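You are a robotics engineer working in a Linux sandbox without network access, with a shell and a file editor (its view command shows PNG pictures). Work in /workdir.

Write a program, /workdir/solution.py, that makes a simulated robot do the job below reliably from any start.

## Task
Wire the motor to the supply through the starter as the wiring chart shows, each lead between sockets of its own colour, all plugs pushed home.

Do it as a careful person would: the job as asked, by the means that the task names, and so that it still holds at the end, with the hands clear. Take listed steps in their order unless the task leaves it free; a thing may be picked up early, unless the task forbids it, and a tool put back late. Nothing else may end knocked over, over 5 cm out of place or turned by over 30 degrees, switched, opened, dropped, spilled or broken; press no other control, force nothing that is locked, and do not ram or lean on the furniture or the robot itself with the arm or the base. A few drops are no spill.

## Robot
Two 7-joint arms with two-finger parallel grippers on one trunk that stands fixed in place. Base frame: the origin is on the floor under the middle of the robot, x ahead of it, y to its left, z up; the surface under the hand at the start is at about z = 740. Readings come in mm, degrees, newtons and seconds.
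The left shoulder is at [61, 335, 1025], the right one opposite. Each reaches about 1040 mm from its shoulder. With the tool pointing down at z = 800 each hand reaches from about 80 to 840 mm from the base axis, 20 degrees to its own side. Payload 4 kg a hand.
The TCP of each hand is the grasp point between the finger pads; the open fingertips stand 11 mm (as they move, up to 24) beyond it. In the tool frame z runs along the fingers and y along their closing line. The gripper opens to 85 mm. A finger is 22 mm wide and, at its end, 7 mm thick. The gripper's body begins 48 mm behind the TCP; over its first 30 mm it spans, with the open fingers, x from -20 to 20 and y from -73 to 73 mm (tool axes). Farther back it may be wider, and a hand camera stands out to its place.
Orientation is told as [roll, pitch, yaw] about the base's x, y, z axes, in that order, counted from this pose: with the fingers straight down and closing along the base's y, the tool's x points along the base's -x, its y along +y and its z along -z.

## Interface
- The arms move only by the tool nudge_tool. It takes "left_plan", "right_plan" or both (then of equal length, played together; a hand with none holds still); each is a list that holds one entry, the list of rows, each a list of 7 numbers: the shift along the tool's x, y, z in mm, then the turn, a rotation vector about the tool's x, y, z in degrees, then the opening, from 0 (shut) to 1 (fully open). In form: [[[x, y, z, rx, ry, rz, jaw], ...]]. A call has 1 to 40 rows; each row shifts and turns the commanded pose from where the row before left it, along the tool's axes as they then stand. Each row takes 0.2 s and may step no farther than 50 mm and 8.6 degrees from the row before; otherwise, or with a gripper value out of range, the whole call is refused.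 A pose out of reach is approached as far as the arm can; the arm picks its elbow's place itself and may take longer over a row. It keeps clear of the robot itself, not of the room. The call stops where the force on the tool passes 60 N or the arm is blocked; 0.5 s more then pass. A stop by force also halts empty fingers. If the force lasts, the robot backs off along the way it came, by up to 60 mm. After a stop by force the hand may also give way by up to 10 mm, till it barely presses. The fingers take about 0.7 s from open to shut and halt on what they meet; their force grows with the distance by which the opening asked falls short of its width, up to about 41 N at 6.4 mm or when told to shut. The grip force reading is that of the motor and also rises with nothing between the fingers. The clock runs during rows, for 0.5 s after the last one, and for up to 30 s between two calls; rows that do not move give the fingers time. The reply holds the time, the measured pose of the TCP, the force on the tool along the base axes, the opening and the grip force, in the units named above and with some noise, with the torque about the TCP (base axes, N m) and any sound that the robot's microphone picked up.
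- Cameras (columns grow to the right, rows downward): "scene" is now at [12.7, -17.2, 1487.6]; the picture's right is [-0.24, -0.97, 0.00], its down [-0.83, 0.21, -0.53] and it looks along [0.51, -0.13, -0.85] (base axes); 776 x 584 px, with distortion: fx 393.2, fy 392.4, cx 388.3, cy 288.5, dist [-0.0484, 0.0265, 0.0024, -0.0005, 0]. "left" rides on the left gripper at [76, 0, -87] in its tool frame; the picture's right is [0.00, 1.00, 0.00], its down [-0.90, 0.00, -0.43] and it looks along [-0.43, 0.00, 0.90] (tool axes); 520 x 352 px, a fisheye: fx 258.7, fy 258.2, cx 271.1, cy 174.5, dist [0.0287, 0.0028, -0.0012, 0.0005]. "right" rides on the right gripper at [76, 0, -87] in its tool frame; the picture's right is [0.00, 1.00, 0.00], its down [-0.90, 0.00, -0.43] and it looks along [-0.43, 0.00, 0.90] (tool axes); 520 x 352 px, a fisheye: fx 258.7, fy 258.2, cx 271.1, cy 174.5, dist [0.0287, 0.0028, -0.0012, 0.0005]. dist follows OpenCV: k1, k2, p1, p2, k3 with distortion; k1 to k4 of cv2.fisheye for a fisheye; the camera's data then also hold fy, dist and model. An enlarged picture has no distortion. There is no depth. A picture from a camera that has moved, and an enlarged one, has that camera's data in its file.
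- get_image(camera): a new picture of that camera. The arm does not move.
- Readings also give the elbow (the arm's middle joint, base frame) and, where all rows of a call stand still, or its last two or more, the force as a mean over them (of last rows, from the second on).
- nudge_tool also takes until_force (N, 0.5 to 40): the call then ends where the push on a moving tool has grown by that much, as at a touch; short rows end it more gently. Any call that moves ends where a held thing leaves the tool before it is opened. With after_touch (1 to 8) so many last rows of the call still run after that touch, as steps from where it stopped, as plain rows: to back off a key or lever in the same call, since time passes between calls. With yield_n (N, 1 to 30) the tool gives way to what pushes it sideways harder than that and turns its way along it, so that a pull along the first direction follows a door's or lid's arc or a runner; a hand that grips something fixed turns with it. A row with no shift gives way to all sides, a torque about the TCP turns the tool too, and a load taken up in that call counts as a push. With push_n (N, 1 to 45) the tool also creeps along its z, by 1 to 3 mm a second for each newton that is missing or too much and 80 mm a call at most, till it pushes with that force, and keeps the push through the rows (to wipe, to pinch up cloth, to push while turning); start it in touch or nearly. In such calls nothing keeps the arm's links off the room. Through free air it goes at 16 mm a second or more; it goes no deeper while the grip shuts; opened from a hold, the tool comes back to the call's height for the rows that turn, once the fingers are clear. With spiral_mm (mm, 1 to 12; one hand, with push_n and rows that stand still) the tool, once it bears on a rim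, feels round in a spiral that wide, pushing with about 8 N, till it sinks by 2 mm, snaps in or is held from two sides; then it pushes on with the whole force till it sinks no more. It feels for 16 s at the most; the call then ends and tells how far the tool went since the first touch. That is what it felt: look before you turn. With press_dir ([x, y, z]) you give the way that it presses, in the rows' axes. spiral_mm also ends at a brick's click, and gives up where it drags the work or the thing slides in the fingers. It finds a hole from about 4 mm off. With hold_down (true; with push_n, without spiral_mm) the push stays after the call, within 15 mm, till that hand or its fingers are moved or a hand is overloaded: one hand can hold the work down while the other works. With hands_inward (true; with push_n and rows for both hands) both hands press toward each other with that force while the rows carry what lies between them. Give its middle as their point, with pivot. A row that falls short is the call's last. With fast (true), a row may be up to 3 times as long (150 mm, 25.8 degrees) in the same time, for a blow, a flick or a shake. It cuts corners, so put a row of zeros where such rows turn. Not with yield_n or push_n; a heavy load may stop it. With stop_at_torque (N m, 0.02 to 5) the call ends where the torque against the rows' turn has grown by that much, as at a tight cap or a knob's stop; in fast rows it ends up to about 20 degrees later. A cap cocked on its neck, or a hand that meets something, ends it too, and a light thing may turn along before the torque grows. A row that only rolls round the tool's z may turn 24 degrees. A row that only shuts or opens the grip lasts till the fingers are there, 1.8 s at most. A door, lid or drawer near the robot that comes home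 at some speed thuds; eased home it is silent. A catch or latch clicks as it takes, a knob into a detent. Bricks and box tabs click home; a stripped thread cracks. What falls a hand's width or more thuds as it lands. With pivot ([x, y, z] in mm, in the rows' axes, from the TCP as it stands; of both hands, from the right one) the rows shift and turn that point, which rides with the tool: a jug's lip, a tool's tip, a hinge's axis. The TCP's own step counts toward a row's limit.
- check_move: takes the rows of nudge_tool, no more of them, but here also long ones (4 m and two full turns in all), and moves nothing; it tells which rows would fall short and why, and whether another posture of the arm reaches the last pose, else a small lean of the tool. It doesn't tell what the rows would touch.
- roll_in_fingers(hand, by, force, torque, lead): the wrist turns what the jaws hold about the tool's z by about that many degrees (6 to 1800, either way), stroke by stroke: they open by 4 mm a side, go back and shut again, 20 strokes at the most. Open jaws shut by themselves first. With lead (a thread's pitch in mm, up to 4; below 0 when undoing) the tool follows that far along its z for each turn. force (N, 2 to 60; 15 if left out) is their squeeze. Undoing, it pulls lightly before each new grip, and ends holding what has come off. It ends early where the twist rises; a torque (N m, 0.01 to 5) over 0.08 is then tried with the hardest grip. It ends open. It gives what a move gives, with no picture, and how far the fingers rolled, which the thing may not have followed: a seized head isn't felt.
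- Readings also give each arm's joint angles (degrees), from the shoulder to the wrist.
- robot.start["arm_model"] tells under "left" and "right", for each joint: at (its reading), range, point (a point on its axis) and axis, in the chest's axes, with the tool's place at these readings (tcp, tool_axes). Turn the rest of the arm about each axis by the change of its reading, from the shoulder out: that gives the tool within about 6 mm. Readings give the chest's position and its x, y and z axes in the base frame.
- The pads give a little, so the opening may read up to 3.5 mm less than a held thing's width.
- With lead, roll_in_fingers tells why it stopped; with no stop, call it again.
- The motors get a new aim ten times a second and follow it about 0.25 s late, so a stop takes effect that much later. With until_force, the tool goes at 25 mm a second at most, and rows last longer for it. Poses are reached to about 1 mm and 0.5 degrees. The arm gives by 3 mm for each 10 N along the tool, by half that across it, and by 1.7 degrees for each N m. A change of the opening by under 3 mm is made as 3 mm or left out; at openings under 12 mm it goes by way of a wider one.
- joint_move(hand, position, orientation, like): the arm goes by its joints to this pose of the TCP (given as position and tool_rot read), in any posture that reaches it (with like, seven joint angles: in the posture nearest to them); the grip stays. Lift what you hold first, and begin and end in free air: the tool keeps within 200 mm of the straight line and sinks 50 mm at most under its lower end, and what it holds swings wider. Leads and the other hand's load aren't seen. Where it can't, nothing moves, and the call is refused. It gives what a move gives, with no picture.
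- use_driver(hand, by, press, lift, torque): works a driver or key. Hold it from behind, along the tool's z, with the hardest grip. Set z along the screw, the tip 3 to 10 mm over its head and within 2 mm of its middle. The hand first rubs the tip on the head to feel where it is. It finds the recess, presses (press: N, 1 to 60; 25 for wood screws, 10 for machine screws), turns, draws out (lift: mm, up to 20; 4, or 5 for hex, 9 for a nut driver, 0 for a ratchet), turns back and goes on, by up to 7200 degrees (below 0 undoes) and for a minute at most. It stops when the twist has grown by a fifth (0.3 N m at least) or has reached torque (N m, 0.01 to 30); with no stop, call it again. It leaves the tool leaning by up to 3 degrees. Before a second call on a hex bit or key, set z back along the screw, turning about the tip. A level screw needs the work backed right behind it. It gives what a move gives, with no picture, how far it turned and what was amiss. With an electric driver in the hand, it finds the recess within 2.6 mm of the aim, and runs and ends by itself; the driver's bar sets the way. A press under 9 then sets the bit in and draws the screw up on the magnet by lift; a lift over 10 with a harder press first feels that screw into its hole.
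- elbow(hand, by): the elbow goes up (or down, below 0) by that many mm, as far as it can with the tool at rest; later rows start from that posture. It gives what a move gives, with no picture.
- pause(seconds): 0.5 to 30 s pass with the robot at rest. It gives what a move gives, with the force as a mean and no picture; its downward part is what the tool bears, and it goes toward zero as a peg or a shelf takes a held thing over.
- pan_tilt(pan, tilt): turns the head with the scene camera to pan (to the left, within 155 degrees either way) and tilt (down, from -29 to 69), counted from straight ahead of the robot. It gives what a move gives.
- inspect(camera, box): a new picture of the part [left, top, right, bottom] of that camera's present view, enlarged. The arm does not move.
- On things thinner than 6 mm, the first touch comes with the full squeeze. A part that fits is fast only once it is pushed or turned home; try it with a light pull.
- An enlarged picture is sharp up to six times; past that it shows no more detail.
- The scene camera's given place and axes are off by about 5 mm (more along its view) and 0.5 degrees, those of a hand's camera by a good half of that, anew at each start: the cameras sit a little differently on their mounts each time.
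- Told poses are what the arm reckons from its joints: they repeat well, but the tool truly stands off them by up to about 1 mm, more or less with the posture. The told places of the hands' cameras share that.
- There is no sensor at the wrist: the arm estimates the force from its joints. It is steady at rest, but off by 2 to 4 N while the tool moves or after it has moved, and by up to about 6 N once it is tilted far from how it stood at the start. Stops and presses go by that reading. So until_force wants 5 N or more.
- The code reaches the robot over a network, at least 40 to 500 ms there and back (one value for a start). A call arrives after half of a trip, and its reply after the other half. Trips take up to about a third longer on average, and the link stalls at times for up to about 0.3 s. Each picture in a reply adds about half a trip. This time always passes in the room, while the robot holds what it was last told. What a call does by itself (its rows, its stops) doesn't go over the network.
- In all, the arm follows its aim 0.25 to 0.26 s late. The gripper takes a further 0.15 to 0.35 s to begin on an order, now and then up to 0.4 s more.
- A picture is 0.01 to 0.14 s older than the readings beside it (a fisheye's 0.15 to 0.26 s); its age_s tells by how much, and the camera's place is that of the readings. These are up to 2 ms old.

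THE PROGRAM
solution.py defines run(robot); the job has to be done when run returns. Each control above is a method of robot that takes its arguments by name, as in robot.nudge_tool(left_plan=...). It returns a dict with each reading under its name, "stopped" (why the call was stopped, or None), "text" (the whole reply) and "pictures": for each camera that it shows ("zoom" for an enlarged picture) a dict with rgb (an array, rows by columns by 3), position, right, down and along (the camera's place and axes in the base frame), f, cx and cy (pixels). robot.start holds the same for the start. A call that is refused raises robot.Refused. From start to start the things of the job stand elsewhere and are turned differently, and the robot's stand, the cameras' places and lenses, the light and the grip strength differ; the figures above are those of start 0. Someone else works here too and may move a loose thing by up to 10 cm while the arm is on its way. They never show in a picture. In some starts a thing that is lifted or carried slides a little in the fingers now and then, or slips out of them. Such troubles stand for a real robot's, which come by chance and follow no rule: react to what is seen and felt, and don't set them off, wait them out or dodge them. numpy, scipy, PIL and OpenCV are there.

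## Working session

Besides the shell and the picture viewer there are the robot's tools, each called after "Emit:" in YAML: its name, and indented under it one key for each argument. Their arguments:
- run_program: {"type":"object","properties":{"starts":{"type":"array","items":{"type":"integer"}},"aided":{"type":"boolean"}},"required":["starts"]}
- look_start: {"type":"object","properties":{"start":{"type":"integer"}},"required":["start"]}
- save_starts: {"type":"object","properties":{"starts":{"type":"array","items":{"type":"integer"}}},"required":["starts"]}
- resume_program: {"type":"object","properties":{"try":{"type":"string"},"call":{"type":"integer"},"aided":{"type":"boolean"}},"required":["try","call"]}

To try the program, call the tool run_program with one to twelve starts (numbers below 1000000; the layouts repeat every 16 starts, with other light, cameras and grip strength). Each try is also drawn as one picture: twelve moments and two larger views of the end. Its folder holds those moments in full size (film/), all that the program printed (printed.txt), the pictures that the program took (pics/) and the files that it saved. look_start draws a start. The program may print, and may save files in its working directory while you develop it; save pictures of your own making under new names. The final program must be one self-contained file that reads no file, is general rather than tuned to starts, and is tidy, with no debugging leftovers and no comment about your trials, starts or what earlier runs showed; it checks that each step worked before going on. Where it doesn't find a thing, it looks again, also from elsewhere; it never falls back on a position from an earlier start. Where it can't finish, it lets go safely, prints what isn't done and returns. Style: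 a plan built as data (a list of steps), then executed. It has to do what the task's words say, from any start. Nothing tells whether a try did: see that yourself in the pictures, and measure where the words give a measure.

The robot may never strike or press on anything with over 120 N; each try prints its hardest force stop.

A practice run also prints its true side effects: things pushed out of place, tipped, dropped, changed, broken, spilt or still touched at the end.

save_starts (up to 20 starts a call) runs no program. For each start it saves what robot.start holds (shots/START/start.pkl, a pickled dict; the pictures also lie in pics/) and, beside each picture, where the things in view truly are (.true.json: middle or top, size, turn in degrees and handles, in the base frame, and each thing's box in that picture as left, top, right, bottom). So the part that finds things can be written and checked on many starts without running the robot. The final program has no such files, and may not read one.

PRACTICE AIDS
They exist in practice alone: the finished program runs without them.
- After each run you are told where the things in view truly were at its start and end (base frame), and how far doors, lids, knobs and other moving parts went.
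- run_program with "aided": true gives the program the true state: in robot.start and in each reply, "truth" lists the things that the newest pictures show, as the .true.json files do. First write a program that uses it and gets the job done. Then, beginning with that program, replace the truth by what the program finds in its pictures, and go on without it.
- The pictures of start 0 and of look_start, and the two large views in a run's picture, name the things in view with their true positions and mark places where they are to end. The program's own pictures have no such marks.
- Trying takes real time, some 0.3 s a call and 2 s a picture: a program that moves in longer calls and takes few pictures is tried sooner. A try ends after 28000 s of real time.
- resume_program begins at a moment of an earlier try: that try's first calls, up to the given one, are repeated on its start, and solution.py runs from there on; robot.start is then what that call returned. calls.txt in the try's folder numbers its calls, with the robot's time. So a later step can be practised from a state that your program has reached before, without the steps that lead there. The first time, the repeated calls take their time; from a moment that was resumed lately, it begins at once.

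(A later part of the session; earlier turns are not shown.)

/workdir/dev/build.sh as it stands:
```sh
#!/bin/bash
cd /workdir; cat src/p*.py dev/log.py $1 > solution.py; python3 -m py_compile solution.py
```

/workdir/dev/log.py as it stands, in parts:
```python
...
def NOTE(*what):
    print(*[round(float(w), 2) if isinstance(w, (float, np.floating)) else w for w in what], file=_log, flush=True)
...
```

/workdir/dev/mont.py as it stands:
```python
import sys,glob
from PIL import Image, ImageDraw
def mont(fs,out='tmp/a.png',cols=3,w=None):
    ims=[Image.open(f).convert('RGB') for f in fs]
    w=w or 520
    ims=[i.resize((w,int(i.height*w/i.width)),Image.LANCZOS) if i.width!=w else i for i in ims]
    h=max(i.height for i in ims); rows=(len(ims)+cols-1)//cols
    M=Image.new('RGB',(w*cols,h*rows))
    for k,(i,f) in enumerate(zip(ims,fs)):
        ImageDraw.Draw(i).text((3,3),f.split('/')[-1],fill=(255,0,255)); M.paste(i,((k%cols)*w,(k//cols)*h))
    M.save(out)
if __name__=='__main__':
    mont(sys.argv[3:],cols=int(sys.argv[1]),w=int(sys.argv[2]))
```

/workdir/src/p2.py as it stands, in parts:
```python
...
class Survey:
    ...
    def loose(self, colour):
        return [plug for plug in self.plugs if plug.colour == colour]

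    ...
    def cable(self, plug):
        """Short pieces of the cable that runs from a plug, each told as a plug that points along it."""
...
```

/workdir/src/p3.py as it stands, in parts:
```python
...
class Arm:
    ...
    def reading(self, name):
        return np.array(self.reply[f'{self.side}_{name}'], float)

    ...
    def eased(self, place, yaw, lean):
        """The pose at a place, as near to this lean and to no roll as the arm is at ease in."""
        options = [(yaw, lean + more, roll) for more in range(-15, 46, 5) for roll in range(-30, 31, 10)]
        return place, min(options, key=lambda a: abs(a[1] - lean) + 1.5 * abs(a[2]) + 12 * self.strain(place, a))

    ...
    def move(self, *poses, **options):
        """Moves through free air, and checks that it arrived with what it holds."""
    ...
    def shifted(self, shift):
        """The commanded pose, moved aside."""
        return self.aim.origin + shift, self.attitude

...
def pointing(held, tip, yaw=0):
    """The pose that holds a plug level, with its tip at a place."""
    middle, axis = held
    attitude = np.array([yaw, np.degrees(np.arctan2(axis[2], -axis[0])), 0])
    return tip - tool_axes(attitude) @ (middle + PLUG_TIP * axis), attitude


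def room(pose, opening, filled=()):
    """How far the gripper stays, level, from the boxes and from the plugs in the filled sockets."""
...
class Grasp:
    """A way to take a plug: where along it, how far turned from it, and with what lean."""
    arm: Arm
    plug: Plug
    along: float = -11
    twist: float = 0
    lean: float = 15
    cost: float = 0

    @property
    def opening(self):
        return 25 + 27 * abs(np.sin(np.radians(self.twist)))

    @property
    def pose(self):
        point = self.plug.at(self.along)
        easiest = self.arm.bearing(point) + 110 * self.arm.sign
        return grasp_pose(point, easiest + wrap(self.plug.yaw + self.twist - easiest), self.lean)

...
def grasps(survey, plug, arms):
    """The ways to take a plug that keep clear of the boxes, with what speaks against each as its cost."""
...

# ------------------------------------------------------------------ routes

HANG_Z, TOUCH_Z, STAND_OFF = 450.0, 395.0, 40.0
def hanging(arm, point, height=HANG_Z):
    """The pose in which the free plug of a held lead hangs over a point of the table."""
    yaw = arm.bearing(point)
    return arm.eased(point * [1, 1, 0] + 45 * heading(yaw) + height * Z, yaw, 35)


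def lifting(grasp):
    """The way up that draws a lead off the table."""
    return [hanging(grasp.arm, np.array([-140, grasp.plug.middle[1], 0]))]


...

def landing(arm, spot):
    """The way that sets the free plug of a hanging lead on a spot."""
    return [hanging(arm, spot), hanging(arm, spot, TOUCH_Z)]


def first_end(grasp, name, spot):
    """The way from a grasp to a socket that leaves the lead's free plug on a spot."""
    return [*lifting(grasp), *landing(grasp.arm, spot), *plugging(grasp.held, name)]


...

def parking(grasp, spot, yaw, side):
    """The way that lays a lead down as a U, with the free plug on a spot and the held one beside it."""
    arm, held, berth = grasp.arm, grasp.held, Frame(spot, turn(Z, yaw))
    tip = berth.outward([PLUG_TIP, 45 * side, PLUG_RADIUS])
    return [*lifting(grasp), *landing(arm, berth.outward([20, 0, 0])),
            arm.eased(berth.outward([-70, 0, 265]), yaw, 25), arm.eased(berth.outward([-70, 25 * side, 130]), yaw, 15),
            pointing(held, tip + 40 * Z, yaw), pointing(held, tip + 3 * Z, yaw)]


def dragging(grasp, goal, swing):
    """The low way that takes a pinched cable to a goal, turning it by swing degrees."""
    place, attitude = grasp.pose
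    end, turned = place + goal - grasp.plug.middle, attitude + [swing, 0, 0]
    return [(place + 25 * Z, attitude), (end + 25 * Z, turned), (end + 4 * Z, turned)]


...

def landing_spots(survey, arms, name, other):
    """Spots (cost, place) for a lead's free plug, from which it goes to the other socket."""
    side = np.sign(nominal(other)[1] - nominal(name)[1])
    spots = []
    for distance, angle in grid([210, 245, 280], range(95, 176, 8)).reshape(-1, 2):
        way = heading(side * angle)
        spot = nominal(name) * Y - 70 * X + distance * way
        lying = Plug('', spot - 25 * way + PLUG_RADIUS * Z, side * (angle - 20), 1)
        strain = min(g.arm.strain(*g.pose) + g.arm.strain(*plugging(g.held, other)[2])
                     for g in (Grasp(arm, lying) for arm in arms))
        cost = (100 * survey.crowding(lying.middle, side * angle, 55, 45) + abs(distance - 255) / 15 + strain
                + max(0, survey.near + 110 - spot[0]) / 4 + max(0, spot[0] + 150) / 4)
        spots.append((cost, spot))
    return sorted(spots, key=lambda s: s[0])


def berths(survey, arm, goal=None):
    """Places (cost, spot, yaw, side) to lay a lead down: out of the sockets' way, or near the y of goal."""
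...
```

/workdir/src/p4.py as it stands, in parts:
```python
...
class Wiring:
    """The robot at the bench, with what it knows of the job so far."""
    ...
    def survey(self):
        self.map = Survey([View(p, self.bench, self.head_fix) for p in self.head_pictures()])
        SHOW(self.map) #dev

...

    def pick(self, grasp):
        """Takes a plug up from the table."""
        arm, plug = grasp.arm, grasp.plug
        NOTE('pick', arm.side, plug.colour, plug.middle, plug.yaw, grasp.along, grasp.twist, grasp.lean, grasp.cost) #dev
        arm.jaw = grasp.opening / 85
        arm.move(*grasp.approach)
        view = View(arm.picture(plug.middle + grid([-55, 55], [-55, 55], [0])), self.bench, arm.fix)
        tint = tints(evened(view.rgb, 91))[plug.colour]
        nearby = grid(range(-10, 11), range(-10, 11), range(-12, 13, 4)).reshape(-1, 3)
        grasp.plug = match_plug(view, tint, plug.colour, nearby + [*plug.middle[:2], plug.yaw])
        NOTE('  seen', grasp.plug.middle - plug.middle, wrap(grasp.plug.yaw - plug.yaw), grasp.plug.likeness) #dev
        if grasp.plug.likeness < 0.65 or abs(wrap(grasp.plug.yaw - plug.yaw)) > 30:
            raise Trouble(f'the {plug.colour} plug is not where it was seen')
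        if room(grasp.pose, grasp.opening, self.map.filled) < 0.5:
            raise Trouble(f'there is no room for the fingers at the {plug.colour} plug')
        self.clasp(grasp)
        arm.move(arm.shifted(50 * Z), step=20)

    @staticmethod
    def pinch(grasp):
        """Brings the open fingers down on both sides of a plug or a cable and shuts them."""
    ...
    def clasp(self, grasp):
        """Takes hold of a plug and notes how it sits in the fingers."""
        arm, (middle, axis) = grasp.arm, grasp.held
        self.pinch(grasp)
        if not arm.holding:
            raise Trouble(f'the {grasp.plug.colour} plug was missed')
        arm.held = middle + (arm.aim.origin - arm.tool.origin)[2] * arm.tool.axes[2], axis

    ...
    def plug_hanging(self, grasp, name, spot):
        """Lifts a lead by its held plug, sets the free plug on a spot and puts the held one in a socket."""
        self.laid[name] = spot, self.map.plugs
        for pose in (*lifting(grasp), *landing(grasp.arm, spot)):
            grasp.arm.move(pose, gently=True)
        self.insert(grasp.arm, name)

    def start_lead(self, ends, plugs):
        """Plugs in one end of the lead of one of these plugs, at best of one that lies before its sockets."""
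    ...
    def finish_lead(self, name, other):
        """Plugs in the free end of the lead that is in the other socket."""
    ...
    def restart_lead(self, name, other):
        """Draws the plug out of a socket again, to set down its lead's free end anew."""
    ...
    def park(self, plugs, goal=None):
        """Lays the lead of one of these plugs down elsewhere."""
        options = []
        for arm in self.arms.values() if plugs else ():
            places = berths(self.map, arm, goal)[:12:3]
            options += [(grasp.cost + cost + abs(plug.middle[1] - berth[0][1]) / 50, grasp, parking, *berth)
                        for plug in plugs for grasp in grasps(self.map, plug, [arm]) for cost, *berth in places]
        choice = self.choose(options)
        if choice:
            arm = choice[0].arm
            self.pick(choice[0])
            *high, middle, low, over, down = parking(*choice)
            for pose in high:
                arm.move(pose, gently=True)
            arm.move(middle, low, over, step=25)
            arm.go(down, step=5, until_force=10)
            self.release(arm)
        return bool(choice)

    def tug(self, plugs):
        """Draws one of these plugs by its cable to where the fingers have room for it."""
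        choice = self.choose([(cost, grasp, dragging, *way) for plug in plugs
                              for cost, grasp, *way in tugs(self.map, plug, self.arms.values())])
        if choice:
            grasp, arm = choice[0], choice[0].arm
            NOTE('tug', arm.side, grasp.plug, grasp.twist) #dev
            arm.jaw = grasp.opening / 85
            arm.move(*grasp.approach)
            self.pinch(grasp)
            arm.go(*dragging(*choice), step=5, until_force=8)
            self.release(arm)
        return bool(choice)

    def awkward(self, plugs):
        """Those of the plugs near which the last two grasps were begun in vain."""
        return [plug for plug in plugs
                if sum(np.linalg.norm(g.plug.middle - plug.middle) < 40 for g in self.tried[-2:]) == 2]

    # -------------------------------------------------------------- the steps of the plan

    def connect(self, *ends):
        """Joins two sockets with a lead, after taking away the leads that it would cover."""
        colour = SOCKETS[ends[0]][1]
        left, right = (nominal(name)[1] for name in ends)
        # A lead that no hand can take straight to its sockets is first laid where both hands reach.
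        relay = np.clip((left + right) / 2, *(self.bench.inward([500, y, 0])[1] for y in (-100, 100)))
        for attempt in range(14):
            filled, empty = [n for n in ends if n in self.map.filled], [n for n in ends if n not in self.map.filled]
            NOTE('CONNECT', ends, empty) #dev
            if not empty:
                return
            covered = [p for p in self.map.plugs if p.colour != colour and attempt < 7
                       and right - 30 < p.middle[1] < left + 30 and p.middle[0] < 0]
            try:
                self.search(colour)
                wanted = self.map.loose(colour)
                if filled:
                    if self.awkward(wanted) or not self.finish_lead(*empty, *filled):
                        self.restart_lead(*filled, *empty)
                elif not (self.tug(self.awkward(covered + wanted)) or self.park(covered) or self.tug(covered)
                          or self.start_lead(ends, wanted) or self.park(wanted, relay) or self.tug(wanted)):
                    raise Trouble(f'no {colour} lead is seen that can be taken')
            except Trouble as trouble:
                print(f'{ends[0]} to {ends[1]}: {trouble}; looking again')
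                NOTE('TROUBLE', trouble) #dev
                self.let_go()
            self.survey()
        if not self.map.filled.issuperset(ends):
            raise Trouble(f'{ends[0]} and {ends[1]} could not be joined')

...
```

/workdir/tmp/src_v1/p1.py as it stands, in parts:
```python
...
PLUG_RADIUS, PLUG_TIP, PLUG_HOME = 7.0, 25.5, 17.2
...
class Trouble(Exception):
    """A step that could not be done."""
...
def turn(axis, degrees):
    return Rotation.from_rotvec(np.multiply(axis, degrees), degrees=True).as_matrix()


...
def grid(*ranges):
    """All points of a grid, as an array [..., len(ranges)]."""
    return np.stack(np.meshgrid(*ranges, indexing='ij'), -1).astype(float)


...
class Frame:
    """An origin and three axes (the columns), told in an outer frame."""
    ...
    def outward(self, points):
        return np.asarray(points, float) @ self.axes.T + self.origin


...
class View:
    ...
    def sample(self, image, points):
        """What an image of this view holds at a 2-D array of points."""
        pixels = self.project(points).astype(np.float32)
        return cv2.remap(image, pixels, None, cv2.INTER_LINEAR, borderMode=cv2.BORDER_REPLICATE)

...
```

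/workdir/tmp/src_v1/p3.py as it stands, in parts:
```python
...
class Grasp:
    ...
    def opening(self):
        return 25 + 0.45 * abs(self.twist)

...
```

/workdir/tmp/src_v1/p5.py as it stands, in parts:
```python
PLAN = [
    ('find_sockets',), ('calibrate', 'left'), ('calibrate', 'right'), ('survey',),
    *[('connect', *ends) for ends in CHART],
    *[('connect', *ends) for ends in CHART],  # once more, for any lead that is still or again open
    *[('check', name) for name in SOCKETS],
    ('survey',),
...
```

View /workdir/tmp/a.png

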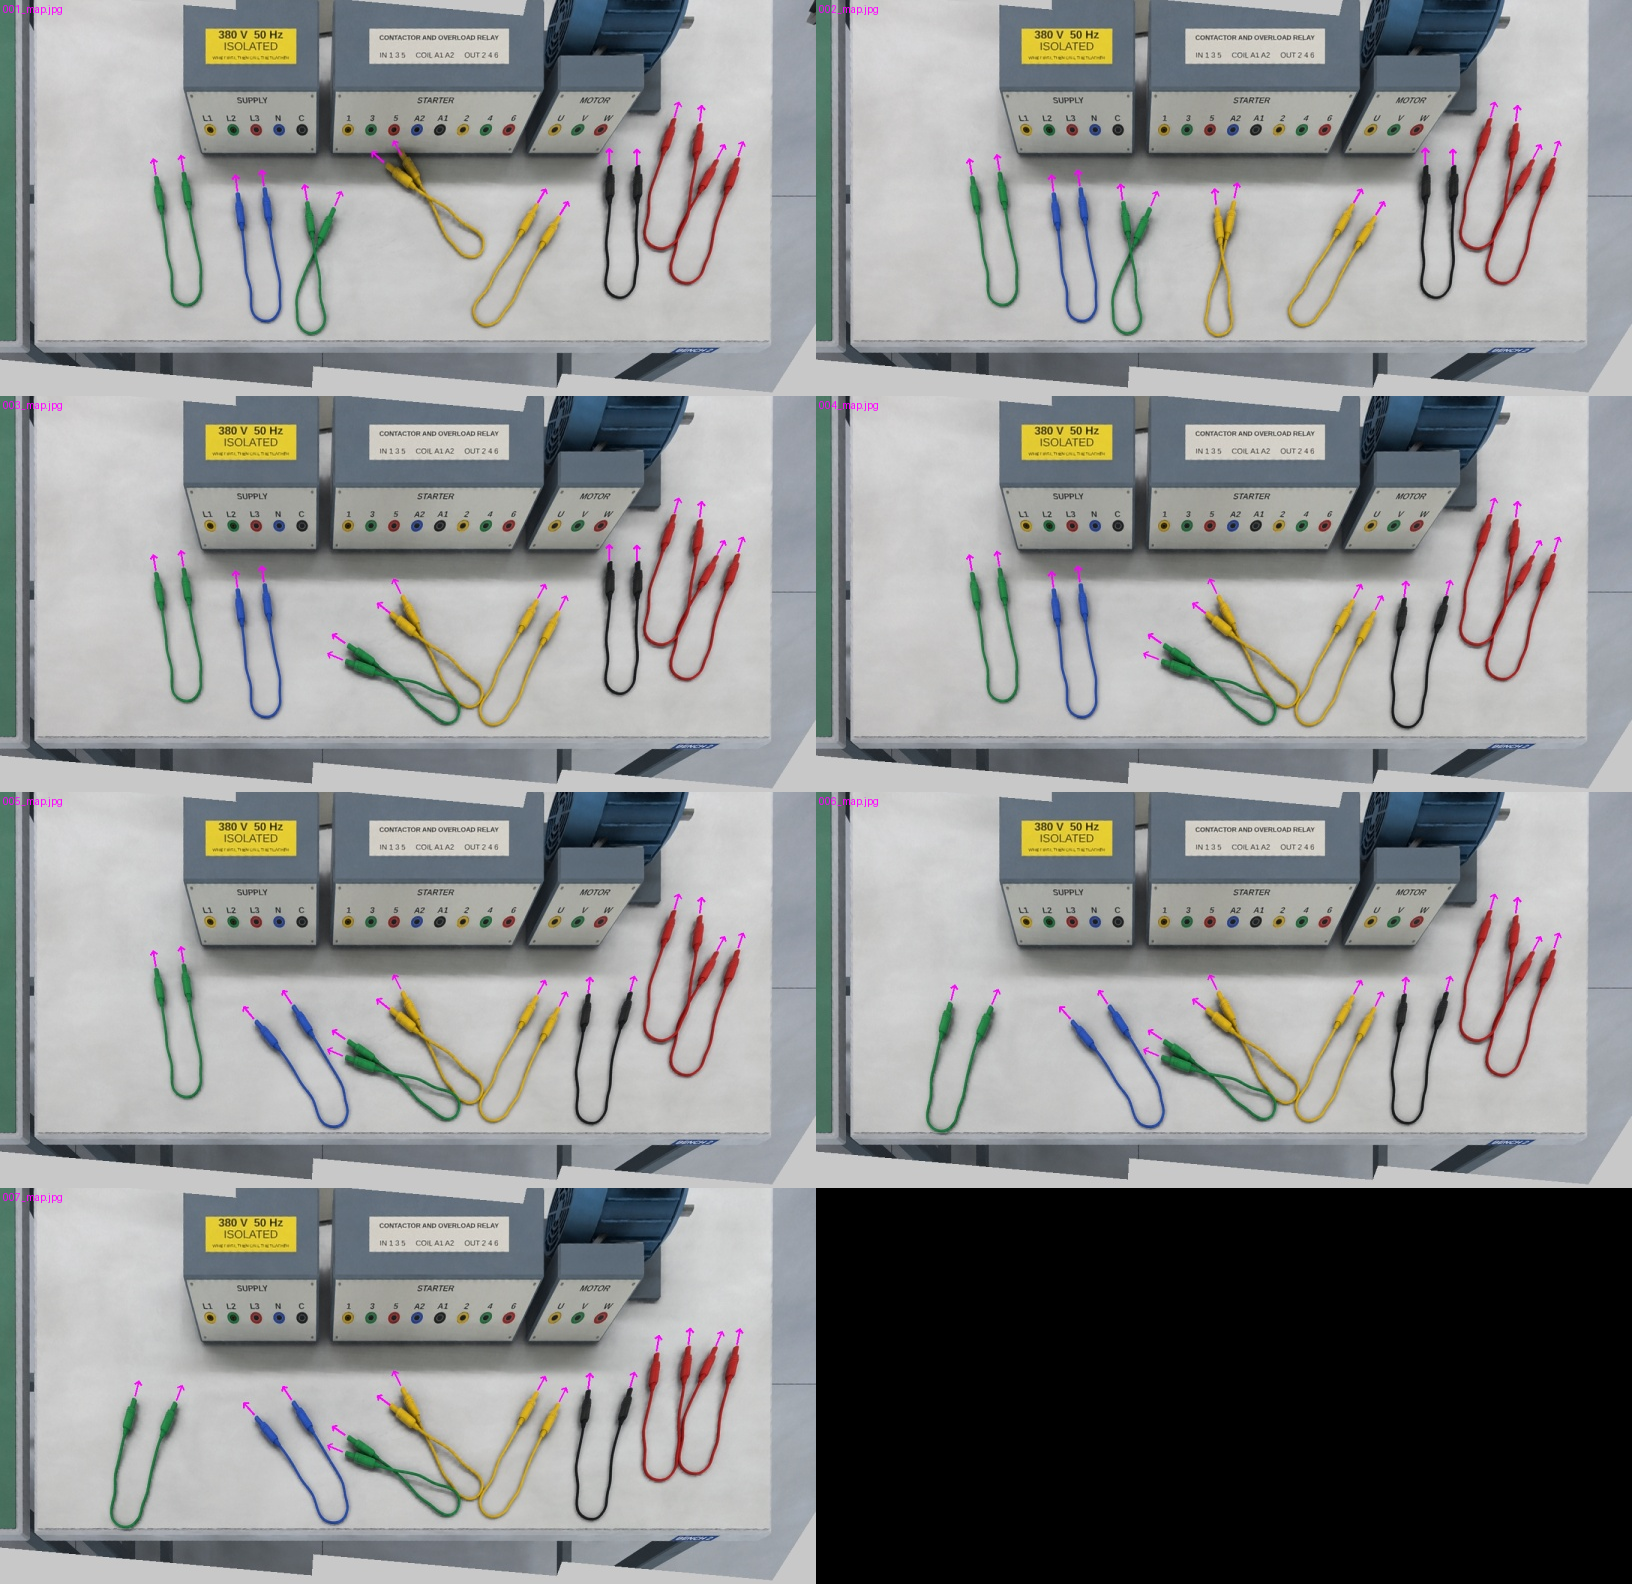

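```bash
cd /workdir; python3 - <<'E'
import re
def sub(f,a,b):
    s=open(f).read(); assert s.count(a)==1,(f,a,s.count(a)); open(f,'w').write(s.replace(a,b))
def cut(f,a,b):
    s=open(f).read(); i=s.index(a); j=s.index(b,i); open(f,'w').write(s[:i]+s[j:])
cut('src/p3.py','def dragging(','def landing_spots(')
cut('src/p4.py','    def tug(self','    # -------------------------------------------------------------- the steps')
sub('src/p3.py','''        return 25 + 27 * abs(np.sin(np.radians(self.twist)))''','''        return 25 + 0.45 * abs(self.twist)''')
sub('src/p3.py','''    cost: float = 0

''','''    cost: float = 0
    overhang: float = 0  # where a piece of cable stands in for the plug: how far beyond it the plug is

''')
sub('src/p3.py','''# ------------------------------------------------------------------ routes
''','''def cable_grasps(survey, plug, arm, bias):
    """The ways to take a lead by the cable behind a plug, with a bias added to their cost."""
    beside = grid(range(-14, 15), [*range(-23, -5), *range(6, 24)], [-4])[:, :, 0]
    found = []
    for piece in survey.cable(plug)[2::2]:
        grasp = Grasp(arm, piece, along=0, lean=0, overhang=np.linalg.norm(piece.middle - plug.middle))
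        crowd = survey.view.sample(np.float32(survey.taken), piece.middle + beside @ turn(Z, piece.yaw).T).sum()
        strain = arm.strain(*grasp.pose)
        if crowd < 60 and room(grasp.pose, grasp.opening, survey.filled) > 8 and strain < 14:
            grasp.cost = bias + crowd / 4 + grasp.overhang / 20 + strain + plug.doubt
            found.append(grasp)
    return found


# ------------------------------------------------------------------ routes
''')
sub('src/p3.py','''def landing(arm, spot):
    """The way that sets the free plug of a hanging lead on a spot."""
    return [hanging(arm, spot), hanging(arm, spot, TOUCH_Z)]
''','''def landing(grasp, spot):
    """The way that sets the free plug of a hanging lead on a spot."""
    return [hanging(grasp.arm, spot), hanging(grasp.arm, spot, TOUCH_Z - grasp.overhang)]
''')
sub('src/p3.py','''*landing(grasp.arm, spot), *plugging''','''*landing(grasp, spot), *plugging''')
sub('src/p4.py','''*landing(grasp.arm, spot)):''','''*landing(grasp, spot)):''')
sub('src/p3.py','''    tip = berth.outward([PLUG_TIP, 45 * side, PLUG_RADIUS])
    return [*lifting(grasp), *landing(arm, berth.outward([20, 0, 0])),
            arm.eased(berth.outward([-70, 0, 265]), yaw, 25), arm.eased(berth.outward([-70, 25 * side, 130]), yaw, 15),
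''','''    tip = berth.outward([PLUG_TIP - grasp.overhang, 45 * side, PLUG_RADIUS])
    return [*lifting(grasp), *landing(grasp, berth.outward([20, 0, 0])),
            arm.eased(berth.outward([-70, 0, 265 - 0.7 * grasp.overhang]), yaw, 25),
            arm.eased(berth.outward([-70, (25 + 0.3 * grasp.overhang) * side, 130]), yaw, 15),
''')
sub('src/p4.py','''    def pick(self, grasp):
        """Takes a plug up from the table."""
        arm, plug = grasp.arm, grasp.plug
        NOTE('pick', arm.side, plug.colour, plug.middle, plug.yaw, grasp.along, grasp.twist, grasp.lean, grasp.cost) #dev
        arm.jaw = grasp.opening / 85
        arm.move(*grasp.approach)
''','''    def awkward(self, plug):
        """Whether the last two grasps were begun at or near a plug that still lies there."""
        return sum(np.linalg.norm(grasp.plug.middle - plug.middle) < 40 for grasp in self.tried[-2:]) == 2

    def pick(self, grasp):
        """Takes a lead up from the table, by a plug or by its cable."""
        arm = grasp.arm
        NOTE('pick', arm.side, grasp.plug.colour, grasp.plug.middle, grasp.plug.yaw, grasp.along, grasp.twist, grasp.lean, grasp.cost, 'CABLE %d' % grasp.overhang if grasp.overhang else '') #dev
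        arm.jaw = grasp.opening / 85
        arm.move(*grasp.approach)
        if grasp.overhang:
            self.pinch(grasp)
            if not 1 < arm.reading('width') < 5.5:
                raise Trouble(f'the {grasp.plug.colour} cable was missed')
        else:
            self.locate(grasp)
            self.clasp(grasp)
        arm.move(arm.shifted(50 * Z), step=20)

    def locate(self, grasp):
        """Corrects a grasp by a close look at its plug."""
        arm, plug = grasp.arm, grasp.plug
''')
sub('src/p4.py','''at the {plug.colour} plug')
        self.clasp(grasp)
        arm.move(arm.shifted(50 * Z), step=20)
''','''at the {plug.colour} plug')
''')
sub('src/p4.py','''        """Lays the lead of one of these plugs down elsewhere."""
        options = []
        for arm in self.arms.values() if plugs else ():
            places = berths(self.map, arm, goal)[:12:3]
            options += [(grasp.cost + cost + abs(plug.middle[1] - berth[0][1]) / 50, grasp, parking, *berth)
                        for plug in plugs for grasp in grasps(self.map, plug, [arm]) for cost, *berth in places]
''','''        """Lays the lead of one of these plugs down elsewhere, taking it by the cable if the plug is hard to take."""
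        options = []
        for arm in self.arms.values() if plugs else ():
            places, ways = berths(self.map, arm, goal)[:12:3], []
            for plug in plugs:
                ways += grasps(self.map, plug, [arm])
                ways += cable_grasps(self.map, plug, arm, -40 if self.awkward(plug) else 40)
            options += [(grasp.cost + cost + abs(grasp.plug.middle[1] - berth[0][1]) / 50, grasp, parking, *berth)
                        for grasp in ways for cost, *berth in places]
''')
sub('src/p4.py','''                if filled:
                    if self.awkward(wanted) or not self.finish_lead(*empty, *filled):
                        self.restart_lead(*filled, *empty)
                elif not (self.tug(self.awkward(covered + wanted)) or self.park(covered) or self.tug(covered)
                          or self.start_lead(ends, wanted) or self.park(wanted, relay) or self.tug(wanted)):
''','''                awkward = [plug for plug in wanted if self.awkward(plug)]
                if filled:
                    if awkward or not self.finish_lead(*empty, *filled):
                        self.restart_lead(*filled, *empty)
                elif not (self.park(covered) or self.park(awkward, relay)
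                          or self.start_lead(ends, wanted) or self.park(wanted, relay)):
''')
E
cat > dev/e_tug.py <<'E'
def _t(self, colour, y, goal):
    y = float(y)
    ps = sorted(self.map.loose(colour), key=lambda p: abs(p.middle[1] - y))[:2]
    NOTE('TUGTEST', colour, self.park(ps, float(goal) if goal else None)); self.survey()
Wiring.t = _t
Wiring.awkward = lambda s, p: True
PLAN[4:] = [('t', 'yellow', '-310', '-200'), ('t', 'green', '-170', ''), ('t', 'black', '-670', '-400'), ('t', 'blue', '-60', '-100'), ('t', 'yellow', '-520', '')]
E
dev/build.sh dev/e_tug.py
```

```text
(no output)
```

Emit:
resume_program:
  try: "030_start62"
  call: 80

```text
start 62: the program ran to its end; ended at 348 s after 130 calls; force stops 0; side effects: none; picture: runs/033_start62/film.png
truly, at the start (base frame, mm): yellow lead middle [564.0, -143.0, 744.0]; yellow plug middle [676.0, -104.0, 747.0], turned -80.0 degrees; yellow plug middle [680.0, -149.0, 747.0], turned -80.0 degrees; green lead middle [538.0, 207.0, 743.0]; green plug middle [648.0, 246.0, 747.0], turned -81.0 degrees; green plug middle [655.0, 201.0, 747.0], turned -81.0 degrees; red lead middle [572.0, -296.0, 743.0]; red plug middle [689.0, -273.0, 747.0], turned -88.0 degrees; red plug middle [684.0, -319.0, 747.0], turned -89.0 degrees; blue lead middle [512.0, 74.0, 743.0]; blue plug middle [621.0, 112.0, 747.0], turned -83.0 degrees; blue plug middle [629.0, 67.0, 747.0], turned -82.0 degrees; black lead middle [551.0, -522.0, 743.0]; black plug middle [666.0, -499.0, 747.0], turned -90.0 degrees; black plug middle [666.0, -545.0, 747.0], turned -90.0 degrees; yellow lead middle [497.0, -327.0, 745.0]
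truly, at the end (base frame, mm): yellow lead middle [550.0, -117.0, 746.0]; yellow plug middle [655.0, -100.0, 747.0], turned 114.0 degrees; yellow plug middle [663.0, -83.0, 747.0], turned 99.0 degrees; green lead middle [538.0, 207.0, 743.0]; green plug middle [648.0, 246.0, 747.0], turned -81.0 degrees; green plug middle [655.0, 201.0, 747.0], turned -81.0 degrees; red lead middle [571.0, -645.0, 743.0]; red plug middle [678.0, -663.0, 747.0], turned -118.0 degrees; red plug middle [679.0, -702.0, 747.0], turned -108.0 degrees; blue lead middle [537.0, -23.0, 743.0]; blue plug middle [648.0, 16.0, 747.0], turned -80.0 degrees; blue plug middle [652.0, -23.0, 747.0], turned -77.0 degrees; black lead middle [533.0, -232.0, 743.0]; black plug middle [641.0, -194.0, 747.0], turned -86.0 degrees; black plug middle [652.0, -251.0, 747.0], turned -89.0 degrees; yellow lead middle [526.0, -549.0, 744.0]
No plug is home in: L1, L2, L3, N, C, 1, 3, 5, A2, A1, 2, 4, 6, U, V, W
```

```bash
cd /workdir; R=runs/033_start62; grep  '^pick\|^chosen' $R/log.txt | cut -c1-200 | head -34; python3 dev/mont.py 2 700 $R/*_map.jpg
```

```text
chosen -11.89 [array([ -70., -212.,    0.]), 20.17022719494989, np.float64(-1.0)]
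pick right yellow [-108. -404.    7.] 46.48 0 0 0 -29.18 CABLE 125
chosen -29.08 [array([-20., 148.,   0.]), -1.2787233668446492, np.float64(1.0)]
pick left green [-208.3 -143.1    7. ] -23.25 0 0 0 -34.9 CABLE 101
chosen -28.38 [array([ -70., -392.,    0.]), 3.686527931498985, np.float64(1.0)]
pick right black [-103.6 -651.7    7. ] -0.44 0 0 0 -37.05 CABLE 53
chosen -30.5 [array([ -70., -132.,    0.]), 12.519563496071072, np.float64(-1.0)]
pick right blue [-138.4  -91.8    7. ] 7.6 0 0 0 -37.3 CABLE 54
chosen -21.25 [array([ -70., -692.,    0.]), -7.757699938973265, np.float64(-1.0)]
pick right yellow [-175.  -525.9    7. ] -31.43 0 0 0 -37.3 CABLE 53
```

View /workdir/tmp/a.png

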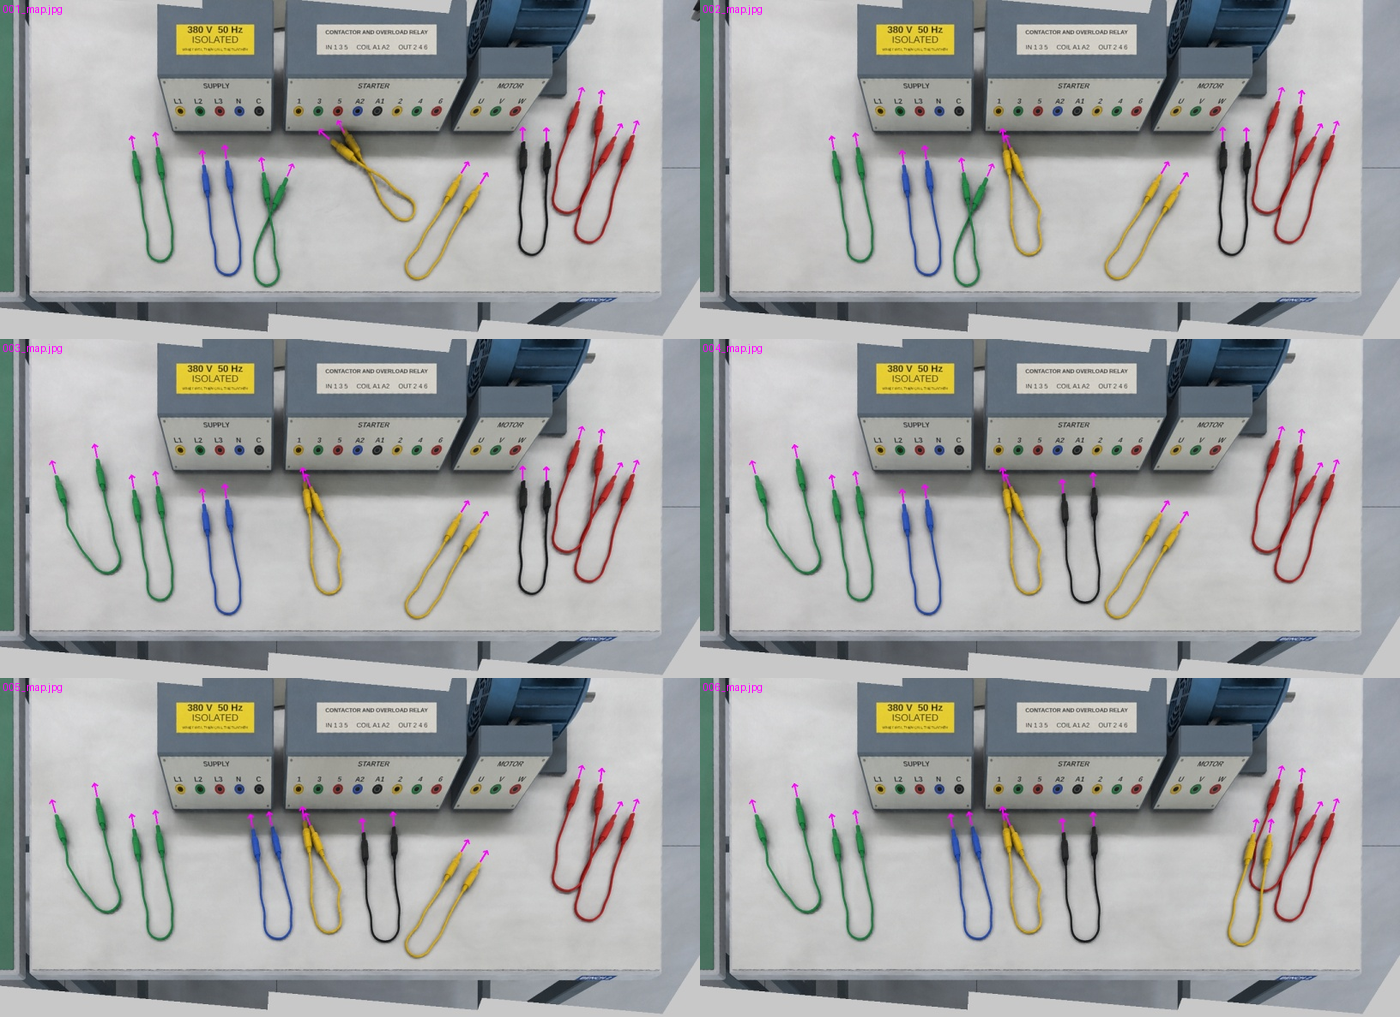

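```bash
cd /workdir; python3 - <<'E'
def sub(f,a,b):
    s=open(f).read(); assert s.count(a)==1,(f,a,s.count(a)); open(f,'w').write(s.replace(a,b))
s=open('src/p3.py').read(); i=s.index('def parking('); j=s.index('def landing_spots(')
open('src/p3.py','w').write(s[:i]+'''def parking(grasp, spot, yaw, side):
    """The way that lays a lead down as a U, with the free plug on a spot and the held end beside it.

    An end that is held by its cable is harder to place, so the U is then opened wider.
    """
    arm, held, berth, extra = grasp.arm, grasp.held, Frame(spot, turn(Z, yaw)), grasp.overhang
    tip = berth.outward([PLUG_TIP - extra, (45 + 0.3 * extra) * side, PLUG_RADIUS])
    return [*lifting(grasp), *landing(grasp, berth.outward([20, 0, 0])),
            arm.eased(berth.outward([-70, 0, 265 - 0.7 * extra]), yaw, 25),
            arm.eased(berth.outward([-70, (25 + 0.5 * extra) * side, 130]), yaw, 15),
            *(pointing(held, tip + height * Z, yaw + 0.15 * extra * side) for height in (40, 3))]


'''+s[j:])
E
cat >> dev/e_tug.py <<'E'
_cg = cable_grasps
def cable_grasps(*a):
    return [g for g in _cg(*a) if g.overhang > 105]
PLAN += [('t', 'yellow', '-230', '-300'), ('t', 'red', '-800', '-600')]
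E
dev/build.sh dev/e_tug.py
```

```text
(no output)
```

Emit:
resume_program:
  try: "030_start62"
  call: 80

```text
start 62: the program ran to its end; ended at 410 s after 164 calls; force stops 0; side effects: none; picture: runs/034_start62/film.png
truly, at the start (base frame, mm): yellow lead middle [564.0, -143.0, 744.0]; yellow plug middle [676.0, -104.0, 747.0], turned -80.0 degrees; yellow plug middle [680.0, -149.0, 747.0], turned -80.0 degrees; green lead middle [538.0, 207.0, 743.0]; green plug middle [648.0, 246.0, 747.0], turned -81.0 degrees; green plug middle [655.0, 201.0, 747.0], turned -81.0 degrees; red lead middle [572.0, -296.0, 743.0]; red plug middle [689.0, -273.0, 747.0], turned -88.0 degrees; red plug middle [684.0, -319.0, 747.0], turned -89.0 degrees; blue lead middle [512.0, 74.0, 743.0]; blue plug middle [621.0, 112.0, 747.0], turned -83.0 degrees; blue plug middle [629.0, 67.0, 747.0], turned -82.0 degrees; black lead middle [551.0, -522.0, 743.0]; black plug middle [666.0, -499.0, 747.0], turned -90.0 degrees; black plug middle [666.0, -545.0, 747.0], turned -90.0 degrees; yellow lead middle [497.0, -327.0, 745.0]
truly, at the end (base frame, mm): yellow lead middle [556.0, -298.0, 745.0]; yellow plug middle [644.0, -287.0, 747.0], turned 129.0 degrees; yellow plug middle [677.0, -259.0, 747.0], turned 97.0 degrees; green lead middle [538.0, 207.0, 743.0]; green plug middle [648.0, 246.0, 747.0], turned -81.0 degrees; green plug middle [655.0, 201.0, 747.0], turned -81.0 degrees; red lead middle [487.0, -540.0, 743.0]; red plug middle [579.0, -561.0, 747.0], turned -126.0 degrees; red plug middle [599.0, -504.0, 747.0], turned -62.0 degrees; blue lead middle [555.0, -34.0, 743.0]; blue plug middle [673.0, 9.0, 747.0], turned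 -80.0 degrees; blue plug middle [659.0, -43.0, 747.0], turned -65.0 degrees; black lead middle [570.0, -374.0, 746.0]; black plug middle [598.0, -300.0, 751.0], turned -68.0 degrees; black plug middle [673.0, -286.0, 747.0], turned -40.0 degrees; yellow lead middle [560.0, -590.0, 745.0]
No plug is home in: L1, L2, L3, N, C, 1, 3, 5, A2, A1, 2, 4, 6, U, V, W
```

```bash
cd /workdir; R=runs/034_start62; grep  '^pick\|^chosen' $R/log.txt | cut -c1-200 | head -34; python3 dev/mont.py 3 560 $R/*_map.jpg
```

```text
chosen -11.91 [array([ -70., -212.,    0.]), 20.187001989068904, np.float64(-1.0)]
pick right yellow [-108.1 -404.     7. ] 46.47 0 0 0 -29.18 CABLE 125
chosen -28.56 [array([-20., 148.,   0.]), -1.271368746930021, np.float64(1.0)]
pick left green [-219.6 -139.     7. ] -20.22 0 0 0 -34.3 CABLE 113
chosen -23.94 [array([ -70., -392.,    0.]), 3.6951470277571397, np.float64(1.0)]
pick right black [-163.3 -647.8    7. ] 2.56 0 0 0 -33.16 CABLE 113
chosen -27.72 [array([ -70., -132.,    0.]), 12.52749939847802, np.float64(-1.0)]
pick right blue [-197.3 -102.9    7. ] 13.62 0 0 0 -34.3 CABLE 113
chosen -17.73 [array([ -70., -692.,    0.]), -7.751907352773436, np.float64(-1.0)]
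pick right yellow [-228.3 -498.5    7. ] -22.43 0 0 0 -34.31 CABLE 113
chosen -15.53 [array([ -70., -412.,    0.]), 5.8511195395431805, np.float64(-1.0)]
pick right yellow [-156.1 -317.4    7. ] -17.13 0 0 0 -33.42 CABLE 109
chosen -25.25 [array([ -70., -612.,    0.]), -4.844459285192354, np.float64(-1.0)]
pick right red [-103. -782.    7.] -15.11 0 0 0 -33.68 CABLE 125
```

View /workdir/tmp/a.png

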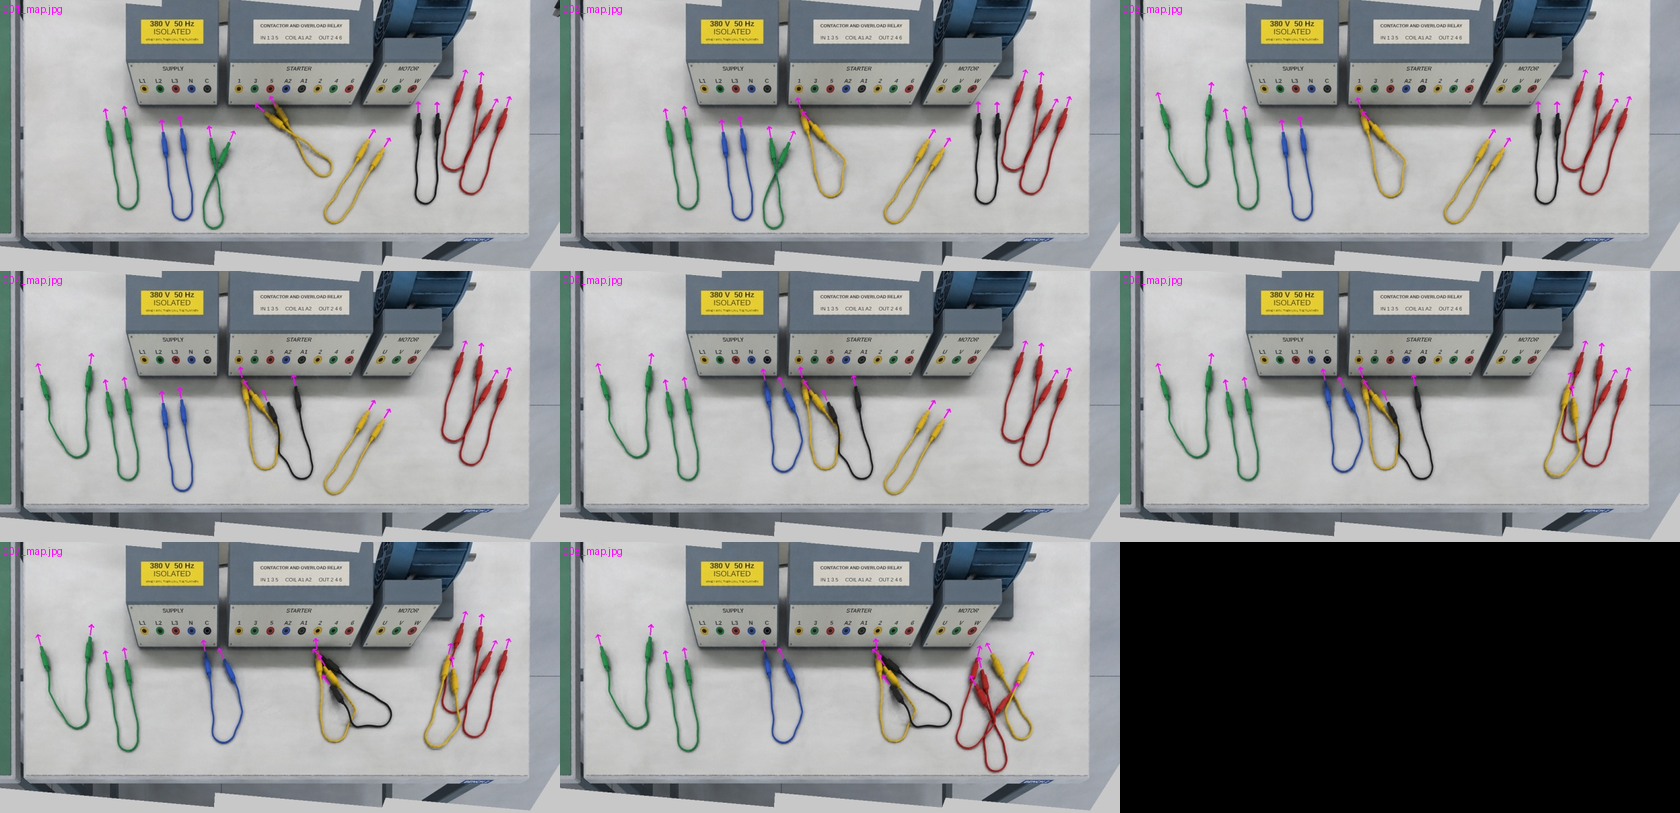

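```bash
cd /workdir; python3 - <<'E'
s=open('src/p3.py').read(); i=s.index('def parking('); j=s.index('def landing_spots(')
open('src/p3.py','w').write(s[:i]+'''def parking(grasp, spot, yaw, side):
    """The way that lays a lead down as a U, with the free plug on a spot and the held end beside it.

    A plug that droops from a held cable touches down early, so the hand goes aside while it is still high.
    """
    arm, held, berth, droop = grasp.arm, grasp.held, Frame(spot, turn(Z, yaw)), grasp.overhang
    tip = berth.outward([PLUG_TIP - droop, (45 + 0.2 * droop) * side, PLUG_RADIUS])
    return [*lifting(grasp), *landing(grasp, berth.outward([20, 0, 0])),
            arm.eased(berth.outward([-70, 0, 265 - 0.6 * droop]), yaw, 25),
            arm.eased(berth.outward([-70, (25 + 0.65 * droop) * side, 130 + 0.4 * droop]), yaw, 15),
            pointing(held, tip + 40 * Z, yaw), pointing(held, tip + 3 * Z, yaw)]


'''+s[j:])
E
dev/build.sh dev/e_tug.py
```

```text
(no output)
```

Emit:
resume_program:
  try: "030_start62"
  call: 80

```text
start 62: the program ran to its end; ended at 419 s after 167 calls; force stops 0; side effects: none; picture: runs/035_start62/film.png
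truly, at the start (base frame, mm): yellow lead middle [564.0, -143.0, 744.0]; yellow plug middle [676.0, -104.0, 747.0], turned -80.0 degrees; yellow plug middle [680.0, -149.0, 747.0], turned -80.0 degrees; green lead middle [538.0, 207.0, 743.0]; green plug middle [648.0, 246.0, 747.0], turned -81.0 degrees; green plug middle [655.0, 201.0, 747.0], turned -81.0 degrees; red lead middle [572.0, -296.0, 743.0]; red plug middle [689.0, -273.0, 747.0], turned -88.0 degrees; red plug middle [684.0, -319.0, 747.0], turned -89.0 degrees; blue lead middle [512.0, 74.0, 743.0]; blue plug middle [621.0, 112.0, 747.0], turned -83.0 degrees; blue plug middle [629.0, 67.0, 747.0], turned -82.0 degrees; black lead middle [551.0, -522.0, 743.0]; black plug middle [666.0, -499.0, 747.0], turned -90.0 degrees; black plug middle [666.0, -545.0, 747.0], turned -90.0 degrees; yellow lead middle [497.0, -327.0, 745.0]
truly, at the end (base frame, mm): yellow lead middle [541.0, -309.0, 747.0]; yellow plug middle [603.0, -248.0, 748.0], turned 149.0 degrees; yellow plug middle [653.0, -261.0, 747.0], turned 130.0 degrees; green lead middle [538.0, 207.0, 743.0]; green plug middle [648.0, 246.0, 747.0], turned -81.0 degrees; green plug middle [655.0, 201.0, 747.0], turned -81.0 degrees; red lead middle [571.0, -646.0, 743.0]; red plug middle [678.0, -663.0, 747.0], turned -115.0 degrees; red plug middle [679.0, -702.0, 747.0], turned -107.0 degrees; blue lead middle [541.0, -75.0, 750.0]; blue plug middle [631.0, 1.0, 747.0], turned 139.0 degrees; blue plug middle [630.0, -102.0, 747.0], turned 53.0 degrees; black lead middle [505.0, -379.0, 753.0]; black plug middle [614.0, -382.0, 747.0], turned 104.0 degrees; black plug middle [594.0, -424.0, 747.0], turned 51.0 degrees; yellow lead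 middle [569.0, -655.0, 747.0]
No plug is home in: L1, L2, L3, N, C, 1, 3, 5, A2, A1, 2, 4, 6, U, V, W
```

```bash
cd /workdir; R=runs/035_start62; grep  '^pick\|^chosen' $R/log.txt | cut -c1-200 | head -34; grep -m1 -A16 '^pick' $R/log.txt | cut -c1-150;  python3 dev/mont.py 3 560 $R/*_map.jpg
```

```text
chosen -11.9 [array([ -70., -212.,    0.]), 20.18632772399013, np.float64(-1.0)]
pick right yellow [-108.1 -404.     7. ] 46.48 0 0 0 -29.18 CABLE 125
chosen -28.56 [array([-20., 148.,   0.]), -1.2724138992459577, np.float64(1.0)]
pick left green [-219.6 -139.     7. ] -20.21 0 0 0 -34.3 CABLE 113
chosen -24.57 [array([ -70., -392.,    0.]), 3.693971546222105, np.float64(1.0)]
pick right black [-163.4 -647.8    7. ] 2.57 0 0 0 -33.16 CABLE 113
chosen -27.72 [array([ -70., -132.,    0.]), 12.527456431979616, np.float64(-1.0)]
pick right blue [-197.3 -102.8    7. ] 13.59 0 0 0 -34.3 CABLE 113
chosen -17.78 [array([ -70., -692.,    0.]), -7.754159432859524, np.float64(-1.0)]
pick right yellow [-228.4 -498.5    7. ] -22.42 0 0 0 -34.31 CABLE 113
chosen -10.35 [array([ -70., -413.,    0.]), 2.8856121485189927, np.float64(-1.0)]
pick right yellow [-193.7 -315.2    7. ] -6.48 0 0 0 -29.28 CABLE 154
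chosen 27.53 [array([ -70., -612.,    0.]), -4.846541073964609, np.float64(-1.0)]
pick right red [  22.1 -797.8    7. ] -6.7 -11.0 0.0 22 2.7 
pick right yellow [-108.1 -404.     7. ] 46.48 0 0 0 -29.18 CABLE 125
  t178.8 r go 14 [-108.7 -403.5  113.4] [46.5  0.   0. ] rot [-0.1  0.2 -0.1] e [-0.7  0.5  0.4] F [-0.8 -0.5 -1.5] w 25.7 0.0 j [-24  76 -92  78  77 
  t179.6 r go 1 [-108.9 -402.8   78. ] [46.5  0.   0. ] rot [-0.1  0.2 -0.1] e [-0.9  1.2  0. ] F [ 0.7 -1.7  2.2] w 25.7 0.0 j [-24  79 -90  80  79  
  t182.7 r go 12 [-107.8 -402.7   24.9] [46.5  0.   0. ] rot [-0.  -0.  -0.1] e [0.2 1.3 1.9] F [-1.  -1.2  4. ] w 25.7 0.2 j [-25  83 -87  82  83  88
  t184.1 r grip [-108.8 -401.9   24.9] [46.5  0.   0. ] rot [ 0.1 -0.1  0. ] e [-0.8  2.1  1.9] F [0.1 0.  6.9] w 2.4 44.9 j [-25  83 -87  82  83  88 
  t185.3 r go 3 [-108.3 -402.4   73.6] [46.5  0.   0. ] rot [-0.  -0.  -0.1] e [-0.3  1.6  0.6] F [ 0.2 -0.9 -0.9] w 2.4 44.6 j [-24  79 -90  80  79  
  t188.8 r go 14 [ -96.2 -396.2  450.4] [ 9.2 35.   0. ] rot [-0.1  0.1  0.1] e [-0.7  0.6  0.4] F [-0.3 -2.2  0.9] w 2.4 44.5 j [ -36   47 -110   78 
  t192.1 r go 12 [ -11.1 -185.4  449.7] [25.1 35.   0. ] rot [ 0.1  0.  -0. ] e [-0.7  0.6 -0.3] F [-1.1 -1.8  0.7] w 2.4 44.4 j [  1  52 -95  45  80 
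  t195.1 r go 12 [ -11.1 -185.2  269.9] [25.1 35.   0. ] rot [ 0.   0.1 -0. ] e [-0.7  0.8 -0. ] F [ 0.3 -2.5  1.6] w 2.4 44.8 j [ -9  64 -92  75  89 
  t199.4 r go 18 [-163.9 -319.6   62.5] [20.2  0.   0. ] rot [-0.1 -0.1  0.1] e [-0.7  1.3 -0.5] F [ 0.6 -1.2  1.3] w 2.4 44.9 j [-18  75 -84  89  75 
  t201.6 r go 8 [-164.2 -320.7   26.1] [20.2  0.   0. ] rot [-0.1 -0.1  0.1] e [-1.   0.2  0.1] F [-0.5 -0.5  1.4] w 2.4 44.8 j [-18  78 -82  90  78  
  t203.1 r grip [-164.3 -319.7   25.8] [20.2  0.   0. ] rot [-0.1 -0.1  0.1] e [-1.1  1.2 -0.2] F [-1.2 -1.8  1.2] w 24.3 0.2 j [-17  78 -82  90  78  
  t204.5 r go 4 [-164.2 -320.3   71. ] [20.2  0.   0. ] rot [0.  0.2 0.1] e [ 0.2 -0.6  0.2] F [-0.4 -1.8  0. ] w 24.3 0.1 j [-18  75 -85  88  74  85 
TUGTEST yellow True
  t208.1 r rest [-234.6 -631.4  379.5] [-20.  20.   0.] rot [0. 0. 0.] e [0. 0. 0.] F [ 0.2 -0.1 -0.1] w 24.3 0.1 j [-82  28 -96  91  39  75 145]
saved 2 map
survey {} 16 red 29 -749 -17 1.00; red -36 -815 -28 1.00; red -34 -854 -18 1.00; red 22 -797 -6 1.00; yel -108 -518 -29 1.00; yel -128 -554 -31 1.00; 
```

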